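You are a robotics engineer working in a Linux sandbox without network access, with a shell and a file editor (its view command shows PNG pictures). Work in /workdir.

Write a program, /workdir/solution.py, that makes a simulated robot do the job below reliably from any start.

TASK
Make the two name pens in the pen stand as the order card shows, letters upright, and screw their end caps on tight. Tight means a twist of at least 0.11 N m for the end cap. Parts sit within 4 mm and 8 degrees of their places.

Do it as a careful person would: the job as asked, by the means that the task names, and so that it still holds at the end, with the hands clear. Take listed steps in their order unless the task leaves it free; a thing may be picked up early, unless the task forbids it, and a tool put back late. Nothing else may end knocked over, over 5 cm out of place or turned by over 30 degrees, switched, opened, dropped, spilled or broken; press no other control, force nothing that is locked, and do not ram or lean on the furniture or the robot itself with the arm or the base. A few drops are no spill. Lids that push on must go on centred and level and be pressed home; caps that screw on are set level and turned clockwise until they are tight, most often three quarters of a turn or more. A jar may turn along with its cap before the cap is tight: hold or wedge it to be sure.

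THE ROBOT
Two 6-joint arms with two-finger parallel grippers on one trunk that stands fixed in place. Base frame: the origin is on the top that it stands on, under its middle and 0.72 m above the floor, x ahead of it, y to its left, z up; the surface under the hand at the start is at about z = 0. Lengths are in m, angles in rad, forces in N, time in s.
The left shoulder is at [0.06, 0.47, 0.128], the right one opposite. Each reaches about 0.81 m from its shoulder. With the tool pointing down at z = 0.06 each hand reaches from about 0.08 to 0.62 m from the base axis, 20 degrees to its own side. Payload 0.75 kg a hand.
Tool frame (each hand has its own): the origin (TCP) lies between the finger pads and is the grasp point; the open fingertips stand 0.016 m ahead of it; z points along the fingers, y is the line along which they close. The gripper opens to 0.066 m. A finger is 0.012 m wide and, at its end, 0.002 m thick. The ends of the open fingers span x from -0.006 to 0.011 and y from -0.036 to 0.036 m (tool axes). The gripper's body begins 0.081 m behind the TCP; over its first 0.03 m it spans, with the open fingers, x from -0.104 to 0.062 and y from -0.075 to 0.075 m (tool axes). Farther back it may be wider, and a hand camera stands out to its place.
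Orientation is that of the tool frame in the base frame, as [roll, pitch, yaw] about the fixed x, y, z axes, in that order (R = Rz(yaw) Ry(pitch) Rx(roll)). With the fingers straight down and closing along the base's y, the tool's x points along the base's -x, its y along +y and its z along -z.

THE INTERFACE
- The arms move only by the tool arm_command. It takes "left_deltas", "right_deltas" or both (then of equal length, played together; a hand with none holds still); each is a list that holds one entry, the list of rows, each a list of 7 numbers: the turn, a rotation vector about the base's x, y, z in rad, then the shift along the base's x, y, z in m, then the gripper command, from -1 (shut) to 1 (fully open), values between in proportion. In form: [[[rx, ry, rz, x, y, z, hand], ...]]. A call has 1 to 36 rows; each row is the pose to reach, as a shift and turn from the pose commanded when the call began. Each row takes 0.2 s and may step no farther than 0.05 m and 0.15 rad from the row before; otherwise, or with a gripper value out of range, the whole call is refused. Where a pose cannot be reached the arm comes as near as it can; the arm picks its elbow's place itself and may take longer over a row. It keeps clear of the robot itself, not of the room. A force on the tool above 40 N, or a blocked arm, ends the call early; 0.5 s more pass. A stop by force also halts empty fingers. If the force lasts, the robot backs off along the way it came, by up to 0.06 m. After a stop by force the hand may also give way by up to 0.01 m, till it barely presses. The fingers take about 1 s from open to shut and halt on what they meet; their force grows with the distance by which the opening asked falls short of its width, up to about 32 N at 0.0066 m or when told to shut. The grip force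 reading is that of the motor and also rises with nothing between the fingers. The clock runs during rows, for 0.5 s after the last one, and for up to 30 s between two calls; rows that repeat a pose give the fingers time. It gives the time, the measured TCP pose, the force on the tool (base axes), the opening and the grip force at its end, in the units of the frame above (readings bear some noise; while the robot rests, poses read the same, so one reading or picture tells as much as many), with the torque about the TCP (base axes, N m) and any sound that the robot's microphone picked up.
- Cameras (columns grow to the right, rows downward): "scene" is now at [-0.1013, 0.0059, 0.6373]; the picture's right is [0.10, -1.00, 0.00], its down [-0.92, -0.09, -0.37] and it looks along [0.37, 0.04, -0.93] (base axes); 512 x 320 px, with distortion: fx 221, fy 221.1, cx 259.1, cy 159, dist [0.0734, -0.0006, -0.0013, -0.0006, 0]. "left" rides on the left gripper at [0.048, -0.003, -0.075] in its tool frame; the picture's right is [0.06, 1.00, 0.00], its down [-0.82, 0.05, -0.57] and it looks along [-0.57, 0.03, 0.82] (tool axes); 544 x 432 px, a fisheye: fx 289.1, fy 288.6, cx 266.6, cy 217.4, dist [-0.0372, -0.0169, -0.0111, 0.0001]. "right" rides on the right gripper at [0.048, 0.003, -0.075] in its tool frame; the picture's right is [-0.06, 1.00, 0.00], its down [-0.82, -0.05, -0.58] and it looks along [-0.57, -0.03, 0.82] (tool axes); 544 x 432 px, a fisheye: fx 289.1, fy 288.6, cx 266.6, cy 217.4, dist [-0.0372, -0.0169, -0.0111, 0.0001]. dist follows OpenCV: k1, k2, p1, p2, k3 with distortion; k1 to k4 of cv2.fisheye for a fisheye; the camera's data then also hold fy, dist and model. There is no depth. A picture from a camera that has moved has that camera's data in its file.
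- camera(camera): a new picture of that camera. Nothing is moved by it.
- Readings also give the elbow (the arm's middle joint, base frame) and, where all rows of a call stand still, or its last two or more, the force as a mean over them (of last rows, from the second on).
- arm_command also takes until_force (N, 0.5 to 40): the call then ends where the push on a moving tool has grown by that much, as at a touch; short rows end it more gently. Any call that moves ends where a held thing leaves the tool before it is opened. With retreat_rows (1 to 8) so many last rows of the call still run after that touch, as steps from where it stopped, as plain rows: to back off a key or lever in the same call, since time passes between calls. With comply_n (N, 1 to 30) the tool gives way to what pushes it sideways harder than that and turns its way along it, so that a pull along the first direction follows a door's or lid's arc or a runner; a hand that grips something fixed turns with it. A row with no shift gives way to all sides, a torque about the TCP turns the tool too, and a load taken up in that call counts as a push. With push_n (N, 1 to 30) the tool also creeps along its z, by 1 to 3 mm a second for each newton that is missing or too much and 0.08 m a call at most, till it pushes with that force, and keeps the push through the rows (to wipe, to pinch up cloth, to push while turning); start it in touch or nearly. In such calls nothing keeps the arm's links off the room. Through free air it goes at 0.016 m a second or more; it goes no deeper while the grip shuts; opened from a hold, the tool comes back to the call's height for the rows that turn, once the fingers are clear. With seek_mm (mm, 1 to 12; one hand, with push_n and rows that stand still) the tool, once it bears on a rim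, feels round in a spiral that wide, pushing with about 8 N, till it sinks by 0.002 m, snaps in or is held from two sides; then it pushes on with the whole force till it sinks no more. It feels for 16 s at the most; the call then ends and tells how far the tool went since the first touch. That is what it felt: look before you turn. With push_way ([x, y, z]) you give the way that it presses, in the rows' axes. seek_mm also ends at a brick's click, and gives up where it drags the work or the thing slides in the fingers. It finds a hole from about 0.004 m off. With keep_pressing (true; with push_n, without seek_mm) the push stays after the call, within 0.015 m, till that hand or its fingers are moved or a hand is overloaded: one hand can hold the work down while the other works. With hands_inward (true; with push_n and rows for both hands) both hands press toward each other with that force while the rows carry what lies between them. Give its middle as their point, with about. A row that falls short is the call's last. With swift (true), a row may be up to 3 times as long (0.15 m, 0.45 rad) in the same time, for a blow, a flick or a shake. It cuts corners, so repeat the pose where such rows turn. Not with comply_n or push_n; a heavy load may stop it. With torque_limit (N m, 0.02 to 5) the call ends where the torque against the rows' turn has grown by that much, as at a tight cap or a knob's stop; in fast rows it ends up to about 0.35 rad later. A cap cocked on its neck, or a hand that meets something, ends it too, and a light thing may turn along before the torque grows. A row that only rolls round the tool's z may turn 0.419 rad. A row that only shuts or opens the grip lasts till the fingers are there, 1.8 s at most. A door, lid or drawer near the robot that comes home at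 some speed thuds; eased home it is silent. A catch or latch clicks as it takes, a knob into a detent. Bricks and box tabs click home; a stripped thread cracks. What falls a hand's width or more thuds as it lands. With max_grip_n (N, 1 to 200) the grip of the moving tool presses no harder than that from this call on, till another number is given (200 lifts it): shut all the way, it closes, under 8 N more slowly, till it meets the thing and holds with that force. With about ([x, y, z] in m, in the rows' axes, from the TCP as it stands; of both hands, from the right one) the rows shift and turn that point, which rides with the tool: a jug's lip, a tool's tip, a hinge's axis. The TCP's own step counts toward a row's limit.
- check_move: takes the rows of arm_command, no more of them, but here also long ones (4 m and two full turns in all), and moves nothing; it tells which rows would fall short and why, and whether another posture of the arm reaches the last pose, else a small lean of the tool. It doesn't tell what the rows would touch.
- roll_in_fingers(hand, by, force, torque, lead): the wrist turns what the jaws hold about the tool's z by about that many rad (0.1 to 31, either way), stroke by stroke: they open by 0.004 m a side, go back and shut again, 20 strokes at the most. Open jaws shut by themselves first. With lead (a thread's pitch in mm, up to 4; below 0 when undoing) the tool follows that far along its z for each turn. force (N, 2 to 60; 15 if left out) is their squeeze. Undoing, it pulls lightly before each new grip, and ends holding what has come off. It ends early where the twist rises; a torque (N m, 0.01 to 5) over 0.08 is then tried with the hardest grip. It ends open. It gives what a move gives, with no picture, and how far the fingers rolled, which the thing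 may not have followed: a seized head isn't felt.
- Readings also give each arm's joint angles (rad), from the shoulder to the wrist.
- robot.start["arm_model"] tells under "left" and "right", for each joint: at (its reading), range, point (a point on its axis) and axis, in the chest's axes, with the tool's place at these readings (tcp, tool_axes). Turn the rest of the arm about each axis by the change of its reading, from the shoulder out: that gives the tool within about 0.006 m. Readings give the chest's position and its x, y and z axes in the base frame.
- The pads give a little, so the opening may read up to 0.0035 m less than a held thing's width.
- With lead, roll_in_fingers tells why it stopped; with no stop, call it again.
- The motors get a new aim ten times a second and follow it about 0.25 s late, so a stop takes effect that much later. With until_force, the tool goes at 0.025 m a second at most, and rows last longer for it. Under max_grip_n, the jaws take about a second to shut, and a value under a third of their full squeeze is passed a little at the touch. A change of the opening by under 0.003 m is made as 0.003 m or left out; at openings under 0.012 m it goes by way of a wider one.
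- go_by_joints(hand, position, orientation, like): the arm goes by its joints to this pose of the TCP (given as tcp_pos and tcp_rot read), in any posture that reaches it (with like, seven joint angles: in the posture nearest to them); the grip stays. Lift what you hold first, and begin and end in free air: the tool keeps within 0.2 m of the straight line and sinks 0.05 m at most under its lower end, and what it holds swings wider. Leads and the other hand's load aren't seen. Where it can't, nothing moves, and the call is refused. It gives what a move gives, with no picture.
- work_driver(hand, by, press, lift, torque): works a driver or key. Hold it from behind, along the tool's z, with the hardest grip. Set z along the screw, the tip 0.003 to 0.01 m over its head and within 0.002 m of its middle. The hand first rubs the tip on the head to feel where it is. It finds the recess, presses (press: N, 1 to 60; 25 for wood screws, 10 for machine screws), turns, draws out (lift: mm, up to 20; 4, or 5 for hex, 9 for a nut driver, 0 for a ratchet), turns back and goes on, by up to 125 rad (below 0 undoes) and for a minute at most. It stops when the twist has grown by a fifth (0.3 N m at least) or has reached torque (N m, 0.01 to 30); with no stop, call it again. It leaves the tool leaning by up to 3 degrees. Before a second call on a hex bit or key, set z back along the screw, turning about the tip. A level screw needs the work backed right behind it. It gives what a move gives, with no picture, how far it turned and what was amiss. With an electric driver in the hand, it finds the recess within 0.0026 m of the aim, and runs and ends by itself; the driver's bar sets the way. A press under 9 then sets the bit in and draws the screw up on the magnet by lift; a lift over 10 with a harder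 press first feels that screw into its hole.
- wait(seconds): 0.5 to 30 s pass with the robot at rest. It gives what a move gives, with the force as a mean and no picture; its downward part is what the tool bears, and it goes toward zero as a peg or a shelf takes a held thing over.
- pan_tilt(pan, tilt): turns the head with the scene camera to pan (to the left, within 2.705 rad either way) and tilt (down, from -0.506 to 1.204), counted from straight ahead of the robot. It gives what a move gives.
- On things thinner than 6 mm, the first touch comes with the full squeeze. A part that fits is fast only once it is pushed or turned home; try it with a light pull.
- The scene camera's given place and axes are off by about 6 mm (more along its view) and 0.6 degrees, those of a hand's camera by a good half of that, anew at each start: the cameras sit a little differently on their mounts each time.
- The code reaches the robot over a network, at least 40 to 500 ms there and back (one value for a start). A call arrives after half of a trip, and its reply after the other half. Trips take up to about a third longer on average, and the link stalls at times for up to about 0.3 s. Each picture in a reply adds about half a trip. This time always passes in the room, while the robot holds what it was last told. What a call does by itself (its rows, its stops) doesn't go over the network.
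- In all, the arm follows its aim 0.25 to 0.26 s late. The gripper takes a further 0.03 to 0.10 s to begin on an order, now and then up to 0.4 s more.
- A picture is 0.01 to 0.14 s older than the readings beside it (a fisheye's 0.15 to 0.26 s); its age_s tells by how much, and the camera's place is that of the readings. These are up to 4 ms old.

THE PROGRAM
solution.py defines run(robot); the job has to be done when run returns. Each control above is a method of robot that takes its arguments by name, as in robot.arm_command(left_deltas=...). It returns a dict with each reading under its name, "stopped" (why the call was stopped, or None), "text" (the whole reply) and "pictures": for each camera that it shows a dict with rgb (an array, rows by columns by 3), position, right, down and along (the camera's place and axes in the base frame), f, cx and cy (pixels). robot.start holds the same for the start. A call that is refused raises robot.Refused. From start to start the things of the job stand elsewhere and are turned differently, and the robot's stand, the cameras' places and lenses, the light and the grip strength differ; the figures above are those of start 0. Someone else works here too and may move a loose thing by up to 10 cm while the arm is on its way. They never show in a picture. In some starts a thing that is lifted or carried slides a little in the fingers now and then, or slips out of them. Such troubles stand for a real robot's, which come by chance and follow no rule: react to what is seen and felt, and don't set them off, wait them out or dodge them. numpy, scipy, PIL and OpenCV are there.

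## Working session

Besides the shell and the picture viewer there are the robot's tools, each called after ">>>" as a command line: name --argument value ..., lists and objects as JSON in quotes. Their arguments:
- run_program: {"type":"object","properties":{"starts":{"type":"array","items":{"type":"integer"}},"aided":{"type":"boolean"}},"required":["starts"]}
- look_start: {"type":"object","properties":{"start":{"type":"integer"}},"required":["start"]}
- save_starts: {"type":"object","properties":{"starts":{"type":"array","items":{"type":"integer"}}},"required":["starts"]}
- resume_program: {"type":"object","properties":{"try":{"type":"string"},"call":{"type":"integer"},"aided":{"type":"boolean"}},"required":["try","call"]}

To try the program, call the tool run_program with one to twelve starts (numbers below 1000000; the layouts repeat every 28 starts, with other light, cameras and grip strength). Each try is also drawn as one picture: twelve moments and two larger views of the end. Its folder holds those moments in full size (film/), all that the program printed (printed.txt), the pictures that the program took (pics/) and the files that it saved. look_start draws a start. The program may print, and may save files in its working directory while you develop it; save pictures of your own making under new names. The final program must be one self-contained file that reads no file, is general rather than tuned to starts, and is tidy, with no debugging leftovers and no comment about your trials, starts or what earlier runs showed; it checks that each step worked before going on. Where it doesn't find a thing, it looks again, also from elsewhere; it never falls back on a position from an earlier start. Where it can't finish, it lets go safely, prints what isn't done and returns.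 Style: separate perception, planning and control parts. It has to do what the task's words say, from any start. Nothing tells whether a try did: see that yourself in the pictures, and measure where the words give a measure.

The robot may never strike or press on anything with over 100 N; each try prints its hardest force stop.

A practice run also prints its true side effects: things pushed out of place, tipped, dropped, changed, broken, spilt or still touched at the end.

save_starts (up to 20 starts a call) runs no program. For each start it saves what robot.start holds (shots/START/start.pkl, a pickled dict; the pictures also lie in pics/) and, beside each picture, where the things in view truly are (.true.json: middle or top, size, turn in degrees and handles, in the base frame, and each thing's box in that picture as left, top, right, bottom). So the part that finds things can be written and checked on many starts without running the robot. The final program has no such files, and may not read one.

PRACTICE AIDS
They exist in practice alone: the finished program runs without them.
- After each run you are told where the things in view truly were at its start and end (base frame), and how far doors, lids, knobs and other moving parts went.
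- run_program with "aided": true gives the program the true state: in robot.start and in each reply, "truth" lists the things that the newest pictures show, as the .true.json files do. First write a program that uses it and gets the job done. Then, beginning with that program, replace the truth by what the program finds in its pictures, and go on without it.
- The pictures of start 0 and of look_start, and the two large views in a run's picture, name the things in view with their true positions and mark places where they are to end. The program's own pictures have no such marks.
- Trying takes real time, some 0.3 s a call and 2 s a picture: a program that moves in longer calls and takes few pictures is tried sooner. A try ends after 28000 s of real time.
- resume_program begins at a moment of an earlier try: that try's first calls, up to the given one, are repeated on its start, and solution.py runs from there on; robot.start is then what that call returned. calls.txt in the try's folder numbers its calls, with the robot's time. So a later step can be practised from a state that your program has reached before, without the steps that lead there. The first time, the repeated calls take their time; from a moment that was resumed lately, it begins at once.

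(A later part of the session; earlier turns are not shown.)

View /workdir/v/a.png

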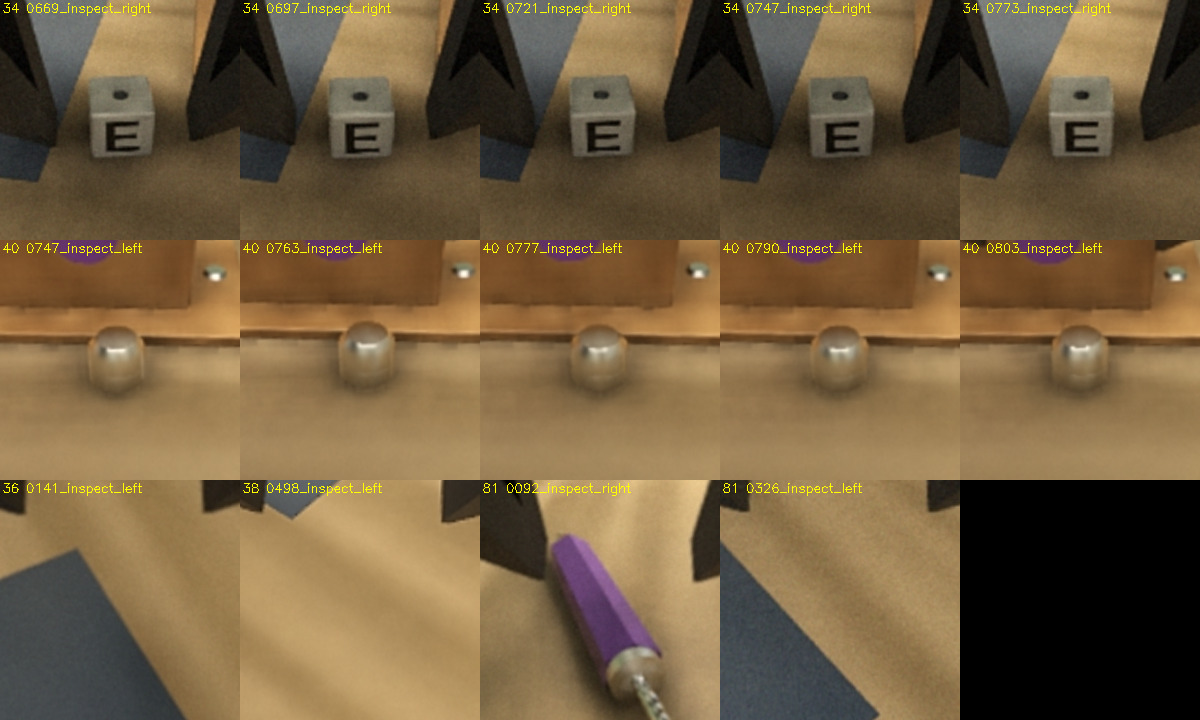

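```bash
cd /workdir && wc -l src/* && cat src/75_skills*
```

```text
   169 src/10_geometry.py
   105 src/20_camera.py
   124 src/25_parts.py
   100 src/30_outline.py
    48 src/35_room.py
    93 src/45_letters.py
   194 src/48_bench.py
    96 src/48_closeups.py
   111 src/49_calibration.py
   215 src/50_space.py
   250 src/55_moves.py
   208 src/60_arm.py
    89 src/70_workshop.py
   375 src/75_skills.py
   117 src/80_job.py
  2294 total


# ---- Taking parts from the table and setting them down


class Lost(Trouble):
    """A part is not where it was believed to be."""

    def __init__(self, kind, place):
        super().__init__(f"the {kind.name} is not where it was")
        self.kind, self.place = kind, place


GRIP_WIDTHS = {CUBE: (0.0125, 0.016), PINK: (0.014, 0.019), YELLOW: (0.0205, 0.027), CAP: (0.0115, 0.0145),
               TEAL: (0.008, 0.013), PURPLE: (0.008, 0.013)}
ASKEW = 0.006


def grips_well(arm, kind, slack=0.0):
    """Whether the fingers are as far apart as on such a part; slack allows for one that sits askew."""
    low, high = GRIP_WIDTHS[kind]
    return low < arm.opening < high + slack


def still_holds(arm):
    return grips_well(arm, arm.hold.kind, ASKEW)


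def inspect(shop, arm, part, reach):
    """Settle a part's pose, and read it, in a new picture. Gives the angle by which it lies otherwise than believed."""
    view = arm.look()
    fit = locate(view, part, reach)
    turned, seen, letters = rotation_vector(fit.frame @ part.frame.T)[2], fit.score > part.kind.least_score, 0
    if part.kind is CUBE:
        turned = wrap(turned, np.pi / 2)
        letters = read_cube(view, fit.position, axis_turn(2, turned) @ part.frame)[2]
        seen = fit.score > 0.8 * CUBE.least_score and letters.max() > 1.3
    note("inspect", part.kind.name, "%.2f" % fit.score, (fit.position - part.position) * 1e3, np.max(letters).round(1))
    if not seen:
        shop.bench.parts.remove(part)
        raise Lost(part.kind, part.position)
    part.position, part.frame, part.letters = fit.position, axis_turn(2, turned) @ part.frame, part.letters + letters
    return turned


def pick(shop, arm, part, tool, item=None):
    """Take a part from the table with the tool in about this frame, if it proves to be this entry of the order."""
    shop.park(arm.partner)
    arm.ask_opening(open_width(part.kind))
    hold = hold_for(part, tool)
    shop.enter(arm, part.position - tool @ hold.point + HOVER * UP, tool)
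    turned = inspect(shop, arm, part, 0.008)
    if abs(turned) > 0.2:
        raise Trouble(f"the {part.kind.name} lies otherwise than planned for")
    tool = axis_turn(2, turned) @ tool
    arm.glide(part.position - tool @ hold.point + 0.018 * UP, tool)
    tool = axis_turn(2, inspect(shop, arm, part, 0.004)) @ tool
    if item and part not in shop.bench.offers(item):
        raise Trouble(f"this bead is no {item}")
    arm.glide(part.position - tool @ hold.point + 0.007 * UP, tool)
    arm.centre(hold.point, part.position, 0.001, hover=0.006, tries=4)
    arm.dip(hold.point, arm.point(hold.point)[2] - part.position[2])
    arm.centre(hold.point, part.position, 0.0015, tries=3)
    inspect(shop, arm, part, 0.004)
    arm.set_opening(0.0)
    tcp, tool = arm.pose()
    place = (part.position - tcp) @ tool
    note("grip", "%.4f" % arm.opening, (place - hold.point) * 1e3)
    if not grips_well(arm, part.kind, ASKEW):
        raise Trouble(f"the fingers missed the {part.kind.name}")
    shop.bench.parts.remove(part)
    square = axis_turn(2, wrap(heading(tool[:, 1]) - heading(part.frame[:, 1]), np.pi / 2) * (part.kind is not PINK))
    arm.hold = Hold(part.kind, place * [1, 0, 1], tool.T @ square @ part.frame, part.letters)
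    arm.way_out = tcp + HOVER * UP, tool
    arm.leave()
    check_hold(arm, arm.look())


def check_hold(arm, view):
    """See that the part is still in the fingers, and follow it if it has slid."""
    hold = arm.hold
    if not still_holds(arm):
        raise Trouble(f"the {hold.kind.name} has slipped")
    if hold.kind not in PENS:
        fit = find_in_hand(view, hold, arm.opening, 0.003)
        note("hold", "%.2f" % fit.score, (fit.position - hold.point) * 1e3, "%.2f" % (fit.swelling * 1e3))
        if fit.score > 0.4 and np.linalg.norm(fit.position - hold.point) > 0.002:
            hold.point = fit.position


def set_aside(shop, arm, pen):
    """Put the held part down where it can be taken well for its pen."""
    shop.park(arm.partner)
    hold = arm.hold
    stop = shop.planner(pen).resting_place(arm, hold, shop.rng)[1]
    if stop is None:
        raise Trouble(f"there is no place to put the {hold.kind.name} down")
    note("aside", stop.position * 1e3)
    position, tool = hold.tool_pose(stop.position, stop.frame)
    shop.enter(arm, position + HOVER * UP, tool)
    check_hold(arm, arm.look())
    arm.glide(stop.position - tool @ hold.point + 0.008 * UP, tool)
    arm.dip(hold.point, arm.point(hold.point)[2] - stop.position[2] + 0.002)
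    stop.position[:2], stop.letters = arm.point(hold.point)[:2], hold.letters
    release(arm)
    shop.bench.parts.append(stop)
    arm.leave()


def release(arm):
    """Open gently at first, so that the part is not flicked."""
    arm.set_opening(arm.hold.kind.width + 0.008)
    arm.set_opening(open_width(arm.hold.kind))
    arm.hold = None


# ---- Standing a pen in its hole


def stand_pen(shop, arm, pen):
    hold, hole, witness = arm.hold, shop.bench.holes[pen], arm.partner
    witness.ask_opening(witness.FULL_OPENING)
    foot, (tool, q) = hold.foot(), shop.planner(pen).for_standing(arm, hold, shop.rng)
    if q is None:
        raise Trouble("the pen cannot be brought over its hole as it is held")
    shop.enter(arm, hole - tool @ foot + 0.045 * UP, tool)
    shop.travel(witness, q)

    def measure(holes=None):
        views = [arm.look(), witness.look()]
        holes = holes or [refine_hole([view], hole, 0.003 * picture_axes(view, hole)) for view in views]
        error = barrel_error(views, holes, hole, arm.point(foot))
        note("barrel", error and error[0] * 1e3, error and np.degrees(error[1]), (arm.point(foot) - hole) * 1e3)
        if error is None:
            raise Trouble("the barrel is not to be seen over its hole")
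        return holes, arm.pose()[1].T @ (hole + error[0] - arm.point(foot)), rotation(error[1]) @ arm.pose()[1]

    for height in (0.026, 0.01):
        arm.glide(hole + height * UP - tool @ foot, tool)
        holes, slip, tool = measure()
        foot = foot + slip
    for attempt in range(8):
        goal = hole + 0.00025 * np.sqrt(attempt) * level(2.4 * attempt)
        for _ in range(3):
            arm.centre(foot, goal, 0.0003, hover=0.0025)
            slip = measure(holes)[1]
            foot = foot + slip - (slip @ tool[2]) * tool[2]
            if arm.aside(foot, goal) < 0.00045:
                break
        arm.dip(foot, 0.01)
        note("dip", (arm.point(foot) - hole) * 1e3)
        if arm.point(foot)[2] < hole[2] - 0.004:
            break
        arm.dip(foot, -0.003)
    else:
        raise Trouble("the barrel does not go into its hole")
    for depth in (0.015, 0.024):
        arm.glide(goal - depth * UP - tool @ foot, tool, pace=0.12)
    note("in", (arm.point(foot) - hole) * 1e3)
    if arm.point(foot)[2] > hole[2] - 0.014:
        raise Trouble("the barrel sticks in its hole")
    release(arm)
    shop.bench.stacks[pen] = []
    arm.way_out = arm.pose()[0] - 0.045 * unit(tool[:, 2] * [1, 1, 0]) + 0.01 * UP, tool
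    arm.leave()


# ---- Threading a bead


def look_from_sides(arm):
    """Two pictures, from either side of the way out."""
    position, tool = arm.way_out
    views = []
    for side in sorted((1, -1), key=lambda side: -side * (arm.pose()[0] - position) @ tool[:, 1]):
        arm.glide(position + side * SIDE_STEP * tool[:, 1], tool, pace=0.5)
        views.append(arm.look())
    return views


def lower_onto_rod(arm, hole, bare):
    """Find the rod's tip, set the held bead over it, and take it down the bare length of the rod."""
    hold, tool = arm.hold, arm.way_out[1]
    for attempt in range(8):
        views = look_from_sides(arm)
        check_hold(arm, views[-1])
        foot, rod = hold.foot(), find_tip(views, hole * [1, 1, 0] + ROD_TOP * UP, bare)
        if rod.score < 0.44 - 0.03 * attempt:
            note("no tip", "%.2f" % rod.score)
            continue
        arm.glide(rod.position + 0.012 * UP - tool @ foot, tool, pace=0.4)
        tip = refine_tip([*views, arm.look()], rod, bare).position
        note("tip", "%.2f" % rod.score, (tip - hole) * 1e3, (tip - rod.position) * 1e3)
        arm.centre(foot, tip + 0.0006 * np.sqrt(attempt) * level(2.4 * attempt), 0.0005, hover=0.004)
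        note("over", (arm.point(foot) - tip) * 1e3)
        arm.dip(foot, 0.012)
        note("dip", (arm.point(foot) - tip) * 1e3)
        if arm.point(foot)[2] < tip[2] - 0.0045:
            break
        arm.glide(*arm.way_out)
    else:
        raise Trouble("the bead does not go onto its rod")
    depth = min(bare - 0.004, 0.055)
    arm.glide(tip + ((hole - tip) * [1, 1, 0] / 0.11 - UP) * depth - tool @ foot, tool, pace=0.15)
    note("low", (arm.point(foot) - tip) * 1e3, depth)
    if arm.point(foot)[2] > tip[2] - 0.6 * depth:
        raise Trouble("the bead sticks on its rod")


def thread(shop, arm, pen, item):
    bench, kind, hole = shop.bench, arm.hold.kind, shop.bench.holes[pen]
    cost, frame = least(*shop.planner(pen).at_pen(arm, arm.hold))
    if not np.isfinite(cost):
        raise Trouble("the bead does not fit over its rod as it is held")
    position, tool = arm.hold.tool_pose(hole * [1, 1, 0] + (ROD_TOP + 0.035) * UP, frame)
    shop.reach(arm, position + SIDE_STEP * tool[:, 1], tool)
    arm.way_out = position, tool
    try:
        lower_onto_rod(arm, hole, ROD_TOP - bench.stack_top(pen))
    except Trouble:
        if still_holds(arm):
            raise
    release(arm)
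    arm.glide(position, tool, pace=0.4)
    place = hole * [1, 1, 0] + (bench.stack_top(pen) + kind.height / 2) * UP
    arm.way_out = shop.planner(pen).for_checking(arm, place)
    threaded = any(tops_stack(look_from_sides(arm), kind, place) for _ in range(3))
    arm.way_out = None
    if not threaded:
        raise Lost(kind, hole * [1, 1, 0])
    bench.stacks[pen].append(item)


# ---- Screwing a cap on

TIGHT = 0.15    # N m, with a margin over what the task asks
LIFT = 0.035    # by which the shoulder raises the hand clear of a cap


def steady(shop, arm, pen, tool):
    """Take hold of a standing pen's barrel."""
    middle = shop.bench.holes[pen] * [1, 1, 0] + (SEATED + PEN_GRIP) * UP
    back = -unit(tool[:, 2] * [1, 1, 0])
    arm.ask_opening(open_width(CAP))
    shop.enter(arm, middle - tool @ STEADY_POINT + 0.04 * back, tool)
    arm.glide(middle - tool @ STEADY_POINT, tool)
    for _ in range(3):
        fit = find_barrel(arm.look(), middle - 0.013 * UP)
        miss = (fit.position + 0.013 * fit.frame[:, 2] - arm.point(STEADY_POINT)) @ tool[:, 1]
        note("steady", "%.2f" % fit.score, miss * 1e3, (arm.point(STEADY_POINT) - middle) * 1e3)
        if abs(miss) < 0.0006:
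            break
        arm.nudge(STEADY_POINT, miss * tool[:, 1])
    arm.set_opening(0.0)
    if not grips_well(arm, pen):
        raise Trouble("the fingers missed the barrel")


def stroke(arm):
    """Turn clockwise through the wrist's range; tells whether the torque ended the turn."""
    try:
        arm.twist(STROKE, torque_limit=TIGHT)
    except Stopped as stop:
        if "torque" not in str(stop):
            raise
        return True
    return False


def find_stack_top(arm, bead, top):
    """The middle of the last bead's upper face, seen from both ends of the wrist's range."""
    views = []
    for angle in (STROKE, -STROKE):
        arm.twist(angle)
        views.append(arm.look())
    if arm.hold:
        check_hold(arm, views[-1])
    fit = find_on_rod(views, bead, top - bead.height / 2 * UP, arm.opening, 0.003)
    note("top", "%.2f" % fit.score, (fit.position + bead.height / 2 * UP - top) * 1e3)
    if fit.score < 0.25:
        raise Trouble(f"the {bead.name} is not to be seen on its pen")
    return fit.position + bead.height / 2 * UP


def come_down(arm, point, goal, hover):
    """Swing down by the shoulder until a point of the upright tool hovers over the goal."""
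    tool = tool_frame(0.0)
    tool = axis_turn(2, heading(arm.pose()[1][:, 1]) - heading(tool[:, 1])) @ tool
    arm.follow([arm.kin.raised(arm.kin.joints(goal - tool @ point, tool), hover)], 0.25)


def start_cap(arm, bead, top):
    """Set the held cap on the rod and turn it until a pull shows that the thread has it."""
    helper = arm.partner
    for attempt in range(6):
        top, foot = find_stack_top(arm, bead, top), arm.hold.foot()
        tip = top + 0.005 * UP + 0.0005 * np.sqrt(attempt) * level(2.4 * attempt)
        come_down(arm, foot, tip, 0.008)
        arm.centre(foot, tip, 0.0005, hover=0.003)
        note("over", (arm.point(foot) - top) * 1e3)
        arm.dip(foot, 0.009)
        note("dip", (arm.point(foot) - top) * 1e3)
        cocked = stroke(arm)
        if cocked:
            arm.twist(-STROKE)
        gap = arm.point(foot)[2] - helper.point(STEADY_POINT)[2]
        note("first", cocked, (arm.point(foot) - top) * 1e3, helper.point(STEADY_POINT) * 1e3)
        arm.dip(foot, -0.012)
        note("pull", (arm.point(foot) - top) * 1e3, helper.point(STEADY_POINT) * 1e3)
        if arm.point(foot)[2] - helper.point(STEADY_POINT)[2] < gap + 0.005:
            arm.dip(foot, 0.005)
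            arm.step(np.zeros(6))
            return top
        arm.follow([arm.kin.raised(arm.q, LIFT - 0.012)], 0.3)
    raise Trouble("the cap does not take to its thread")


def regrip(arm, bead, top):
    """Turn the open hand back and shut it on the cap again."""
    arm.twist(-STROKE)
    for _ in range(3):
        fit = find_on_rod([arm.look()], bead, top - bead.height / 2 * UP, arm.opening)
        goal = fit.position + (bead.height / 2 + 0.002) * UP
        miss = goal - arm.point(CAP_HOLD.foot())
        note("regrip", "%.2f" % fit.score, miss * 1e3)
        if np.linalg.norm(miss[:2]) < 0.001 and abs(miss[2]) < 0.0015:
            break
        arm.centre(CAP_HOLD.foot(), goal, 0.0007, tries=5)
        if np.linalg.norm(miss) < 0.004:
            break
    arm.set_opening(0.0)
    return grips_well(arm, CAP)


def tighten(arm, bead, top):
    """Turn stroke by stroke, until the torque ends one stroke and, soon after its start, the next."""
    resisted = False
    for _ in range(18):
        arm.set_opening(open_width(CAP))
        if regrip(arm, bead, top):
            resisted, resisted_before = stroke(arm), resisted
            note("stroke", "%.2f" % arm.q[5], "%.4f" % arm.opening, (arm.point(CAP_HOLD.foot()) - top) * 1e3)
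            arm.step(np.zeros(6))
            if resisted and resisted_before and arm.q[5] < 1.2 - STROKE:
                return arm.set_opening(open_width(CAP))
    raise Trouble("the cap does not get tight")


def screw(shop, arm, pen):
    """Screw the held cap on, or go on with the one that the pen has, while the other hand steadies the barrel."""
    bench, helper, bead = shop.bench, arm.partner, ORDER[pen][-1]
    cost, seated, helper_tool = shop.planner(pen).for_screwing(arm, arm.hold or CAP_HOLD)
    if not np.isfinite(cost):
        raise Trouble("there is no room to screw the cap on as it is held")
    top = bench.holes[pen] * [1, 1, 0] + (ROD_TOP - ROD_LENGTH + sum(kind_of(item).height for item in ORDER[pen])) * UP
    shop.park(arm)
    steady(shop, helper, pen, helper_tool)
    if not arm.hold:
        arm.ask_opening(open_width(CAP))
    shop.travel(arm, arm.kin.raised(seated, LIFT))
    try:
        if arm.hold:
            top, arm.hold = start_cap(arm, bead, top), None
            bench.stacks[pen].append(CAP)
        else:
            top = find_stack_top(arm, bead, top)
            come_down(arm, CAP_HOLD.foot(), top, 0.002)
        tighten(arm, bead, top)
    finally:
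        arm.way_out = arm.kin.pose(arm.kin.raised(arm.q, LIFT))
    bench.finished.append(pen)
    arm.leave()
    shop.park(arm)
    helper.set_opening(open_width(CAP))
    helper.leave()
```

```bash
cd /workdir && cat src/80_job* src/70_workshop*
```

```text
# ---- The job

ATTEMPTS = 6


def name_of(item):
    return f"letter bead {item}" if isinstance(item, str) else item.name


def fetch(shop, pen, item):
    """Get a part of this sort into a hand, held so that it can go onto the pen; gives that arm."""
    for _ in range(4):
        if not shop.bench.offers(item):
            shop.search(kind_of(item))
        plans = [(shop.planner(pen, part).plan(shop.rng), part) for part in shop.bench.offers(item)]
        if not plans:
            raise Trouble(f"no {name_of(item)} is to be found")
        plan, part = min(plans, key=lambda entry: entry[0].cost)
        if not np.isfinite(plan.cost):
            raise Trouble(f"no hand can bring the {name_of(item)} to its place")
        note("plan", name_of(item), plan.arm.side, "%.1f" % plan.cost, part.position, plan.direct)
        pick(shop, plan.arm, part, plan.tool, item)
        if plan.direct and grips_well(plan.arm, part.kind):
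            return plan.arm
        set_aside(shop, plan.arm, pen)
    raise Trouble(f"the {name_of(item)} does not come within reach")


def make_room(shop):
    """Move the parts that could hardly be taken once the pens stand."""
    for part in list(shop.bench.parts):
        pen = shop.bench.pen_of(part) or shop.bench.order[-1]
        plan = shop.planner(pen, part).plan_ahead(shop.rng)
        if plan:
            note("plan", "room for", part.kind.name, plan.arm.side, "%.1f" % plan.cost, part.position)
            pick(shop, plan.arm, part, plan.tool)
            set_aside(shop, plan.arm, pen)


def missing(bench, pen):
    """What is still to go to a pen's place in the stand, in order."""
    return [pen, *ORDER[pen], CAP][len(bench.stacks[pen]) + 1 if pen in bench.stacks else 0:]


def advance(shop, pen):
    """Do the next step on a pen."""
    item = next(iter(missing(shop.bench, pen)), None)
    if item is None:
        screw(shop, min(shop.arms, key=lambda arm: shop.planner(pen).for_screwing(arm, CAP_HOLD)[0]), pen)
    elif item is pen:
        stand_pen(shop, fetch(shop, pen, item), pen)
    elif item is CAP:
        screw(shop, fetch(shop, pen, item), pen)
    else:
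        thread(shop, fetch(shop, pen, item), pen, item)


def recover(shop, pen, trouble):
    """Get both hands free and clear, and look for what has gone missing."""
    lost = trouble if isinstance(trouble, Lost) else None
    for arm in shop.arms:
        if arm.hold:
            arm.set_opening(0.0)
            if not still_holds(arm):
                lost, arm.hold = Lost(arm.hold.kind, arm.pose()[0] * [1, 1, 0]), None
        if not arm.hold and arm.grip == -1:
            arm.set_opening(max(arm.opening + 0.012, 0.03))
    for arm in shop.arms:
        arm.leave()
    for arm in shop.arms:
        if arm.hold:
            set_aside(shop, arm, pen)
    if lost:
        shop.search(lost.kind, lost.place)


def persist(shop, pen, step):
    """Try a step until it works, with a recovery after each failure; tells whether it did."""
    trouble = None
    for _ in range(ATTEMPTS):
        try:
            if trouble:
                recover(shop, pen, trouble)
            step()
            return True
        except Trouble as new_trouble:
            trouble = new_trouble
            print(f"Trouble with the {pen.name}: {trouble}")
    with suppress(Trouble):
        recover(shop, pen, None)
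    return False


def assemble(shop):
    bench = shop.bench
    bench.order = choose_order(shop.arms, bench)
    persist(shop, bench.order[0], lambda: make_room(shop))
    for pen in bench.order:
        while pen not in bench.finished and persist(shop, pen, lambda: advance(shop, pen)):
            pass


def run(robot):
    shop = Workshop(robot)
    try:
        shop.survey()
        assemble(shop)
    except Trouble as trouble:
        print(f"Cannot go on: {trouble}")
    for arm in shop.arms:
        with suppress(Trouble):
            shop.park(arm)
    for pen in PENS:
        if pen not in shop.bench.finished:
            print(f"Not done on the {pen.name}:", ", ".join([*map(name_of, missing(shop.bench, pen)), "tightening the cap"]))


class Workshop:
    """Both arms and the head at the bench: safe travel, looking around, keeping track of the parts."""

    def __init__(self, robot):
        self.rng = np.random.default_rng(1)
        self.arms = left, right = [Arm(robot, side, robot.start) for side in SIDES]
        left.partner, right.partner = right, left
        self.head = Head(robot, robot.start)
        self.first_view = self.head.view_of(robot.start["pictures"]["scene"])
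        self.bench = Bench(self.arms, self.first_view.position + [-0.06, 0, -0.04])

    def space(self, arm, extra_balls=(), without=()):
        return self.bench.space([arm.partner.whole_balls(), *extra_balls], without)

    def planner(self, pen, part=None):
        return Planner(self.arms, self.bench, pen, part)

    def travel(self, arm, q, margin=0.025):
        if arm.kin.room(q) < -0.08:
            raise Trouble(f"the {arm.side} arm cannot reach there")
        for share in (1.0, 0.6, 0.3):
            route = find_route(arm.kin, arm.hand(), self.space(arm), arm.q, q, self.rng, share * margin)
            if route is not None:
                break
        else:
            raise Trouble(f"no free way for the {arm.side} arm")
        arm.follow(route[1:], 0.7 if arm.hold else 0.85, rest=0)
        arm.set_command(arm.command)
        arm.bias = arm.drag = np.zeros(6)

    def reach(self, arm, position, frame):
        self.travel(arm, arm.kin.joints(position, frame))

    def enter(self, arm, position, frame):
        """Go to the free pose from which some close work starts, and note it as the way out."""
        self.reach(arm, position, frame)
        arm.way_out = position, frame

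    def park(self, arm, margin=0.03):
        q = park_posture(arm.kin)
        if np.abs(q - arm.q).max() > 0.1:
            self.travel(arm, q, margin)

    def table_cells(self):
        cells = grid(np.zeros(3), X, Y, np.arange(-0.05, 0.56, 0.05), np.arange(-0.58, 0.6, 0.05)).reshape(-1, 3)
        return cells[self.bench.fixtures().gaps(cells[:, None] + 0.02 * UP, 0.0) > 0.01]

    def tour(self, arm, marks, cells, count, margin):
        """Pictures of these cells of the table from several sides."""
        self.park(arm.partner, margin)
        views = []
        for q in survey_postures(arm, self.space(arm), marks, cells, self.rng, count):
            with suppress(Trouble):
                self.travel(arm, q, margin)
                views.append(arm.look())
        return views

    def survey(self):
        """Find the fixed things, calibrate the arms, and map the parts."""
        bench = self.bench
        bench.card = find_card(self.first_view)
        for arm in self.arms:
            self.park(arm, 0.05)
        overviews = [self.first_view, self.head.look()]
        bench.card, bench.holes = find_card(overviews[1]), find_stand(overviews[1])
        marks = np.array([part.position for part in gather(bench, overviews) if part.kind in MARK_KINDS])
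        cells, views = self.table_cells(), []
        for arm in self.arms:
            views += self.tour(arm, marks, cells[cells[:, 1] * np.sign(arm.kin.shoulder[1]) > -0.05], 12, 0.06)
        calibrate(self.arms, self.head, bench, overviews, views)
        bench.card, bench.holes = find_card(overviews[1]), find_stand(overviews[1])
        for pen, hole in bench.holes.items():
            near = [view for view in views if in_sight(view.arm, view.q[None], hole[None]).all() and view.pixel_size(hole) < 0.0014]
            bench.holes[pen] = refine_hole(near + overviews[1:], hole, [0.005 * X, 0.005 * Y, 0.001 * UP])
        add_parts(bench, views + overviews[1:])

    def search(self, kind, near=None):
        """Look for the parts that the map lacks: first around a place, then all over the table."""
        cells = self.table_cells()
        tours = [(arm, cells[cells[:, 1] * np.sign(arm.kin.shoulder[1]) > -0.05], 8) for arm in self.arms]
        if near is not None:
            arms = sorted(self.arms, key=lambda arm: np.linalg.norm(arm.kin.shoulder - near))
            tours = [(arm, cells[np.linalg.norm(cells - near, axis=1) < 0.14], 3) for arm in arms[:1]] + tours
        for arm, region, count in tours:
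            if not self.bench.lacks(kind):
                return
            add_parts(self.bench, self.tour(arm, region, region, count, 0.05))
```

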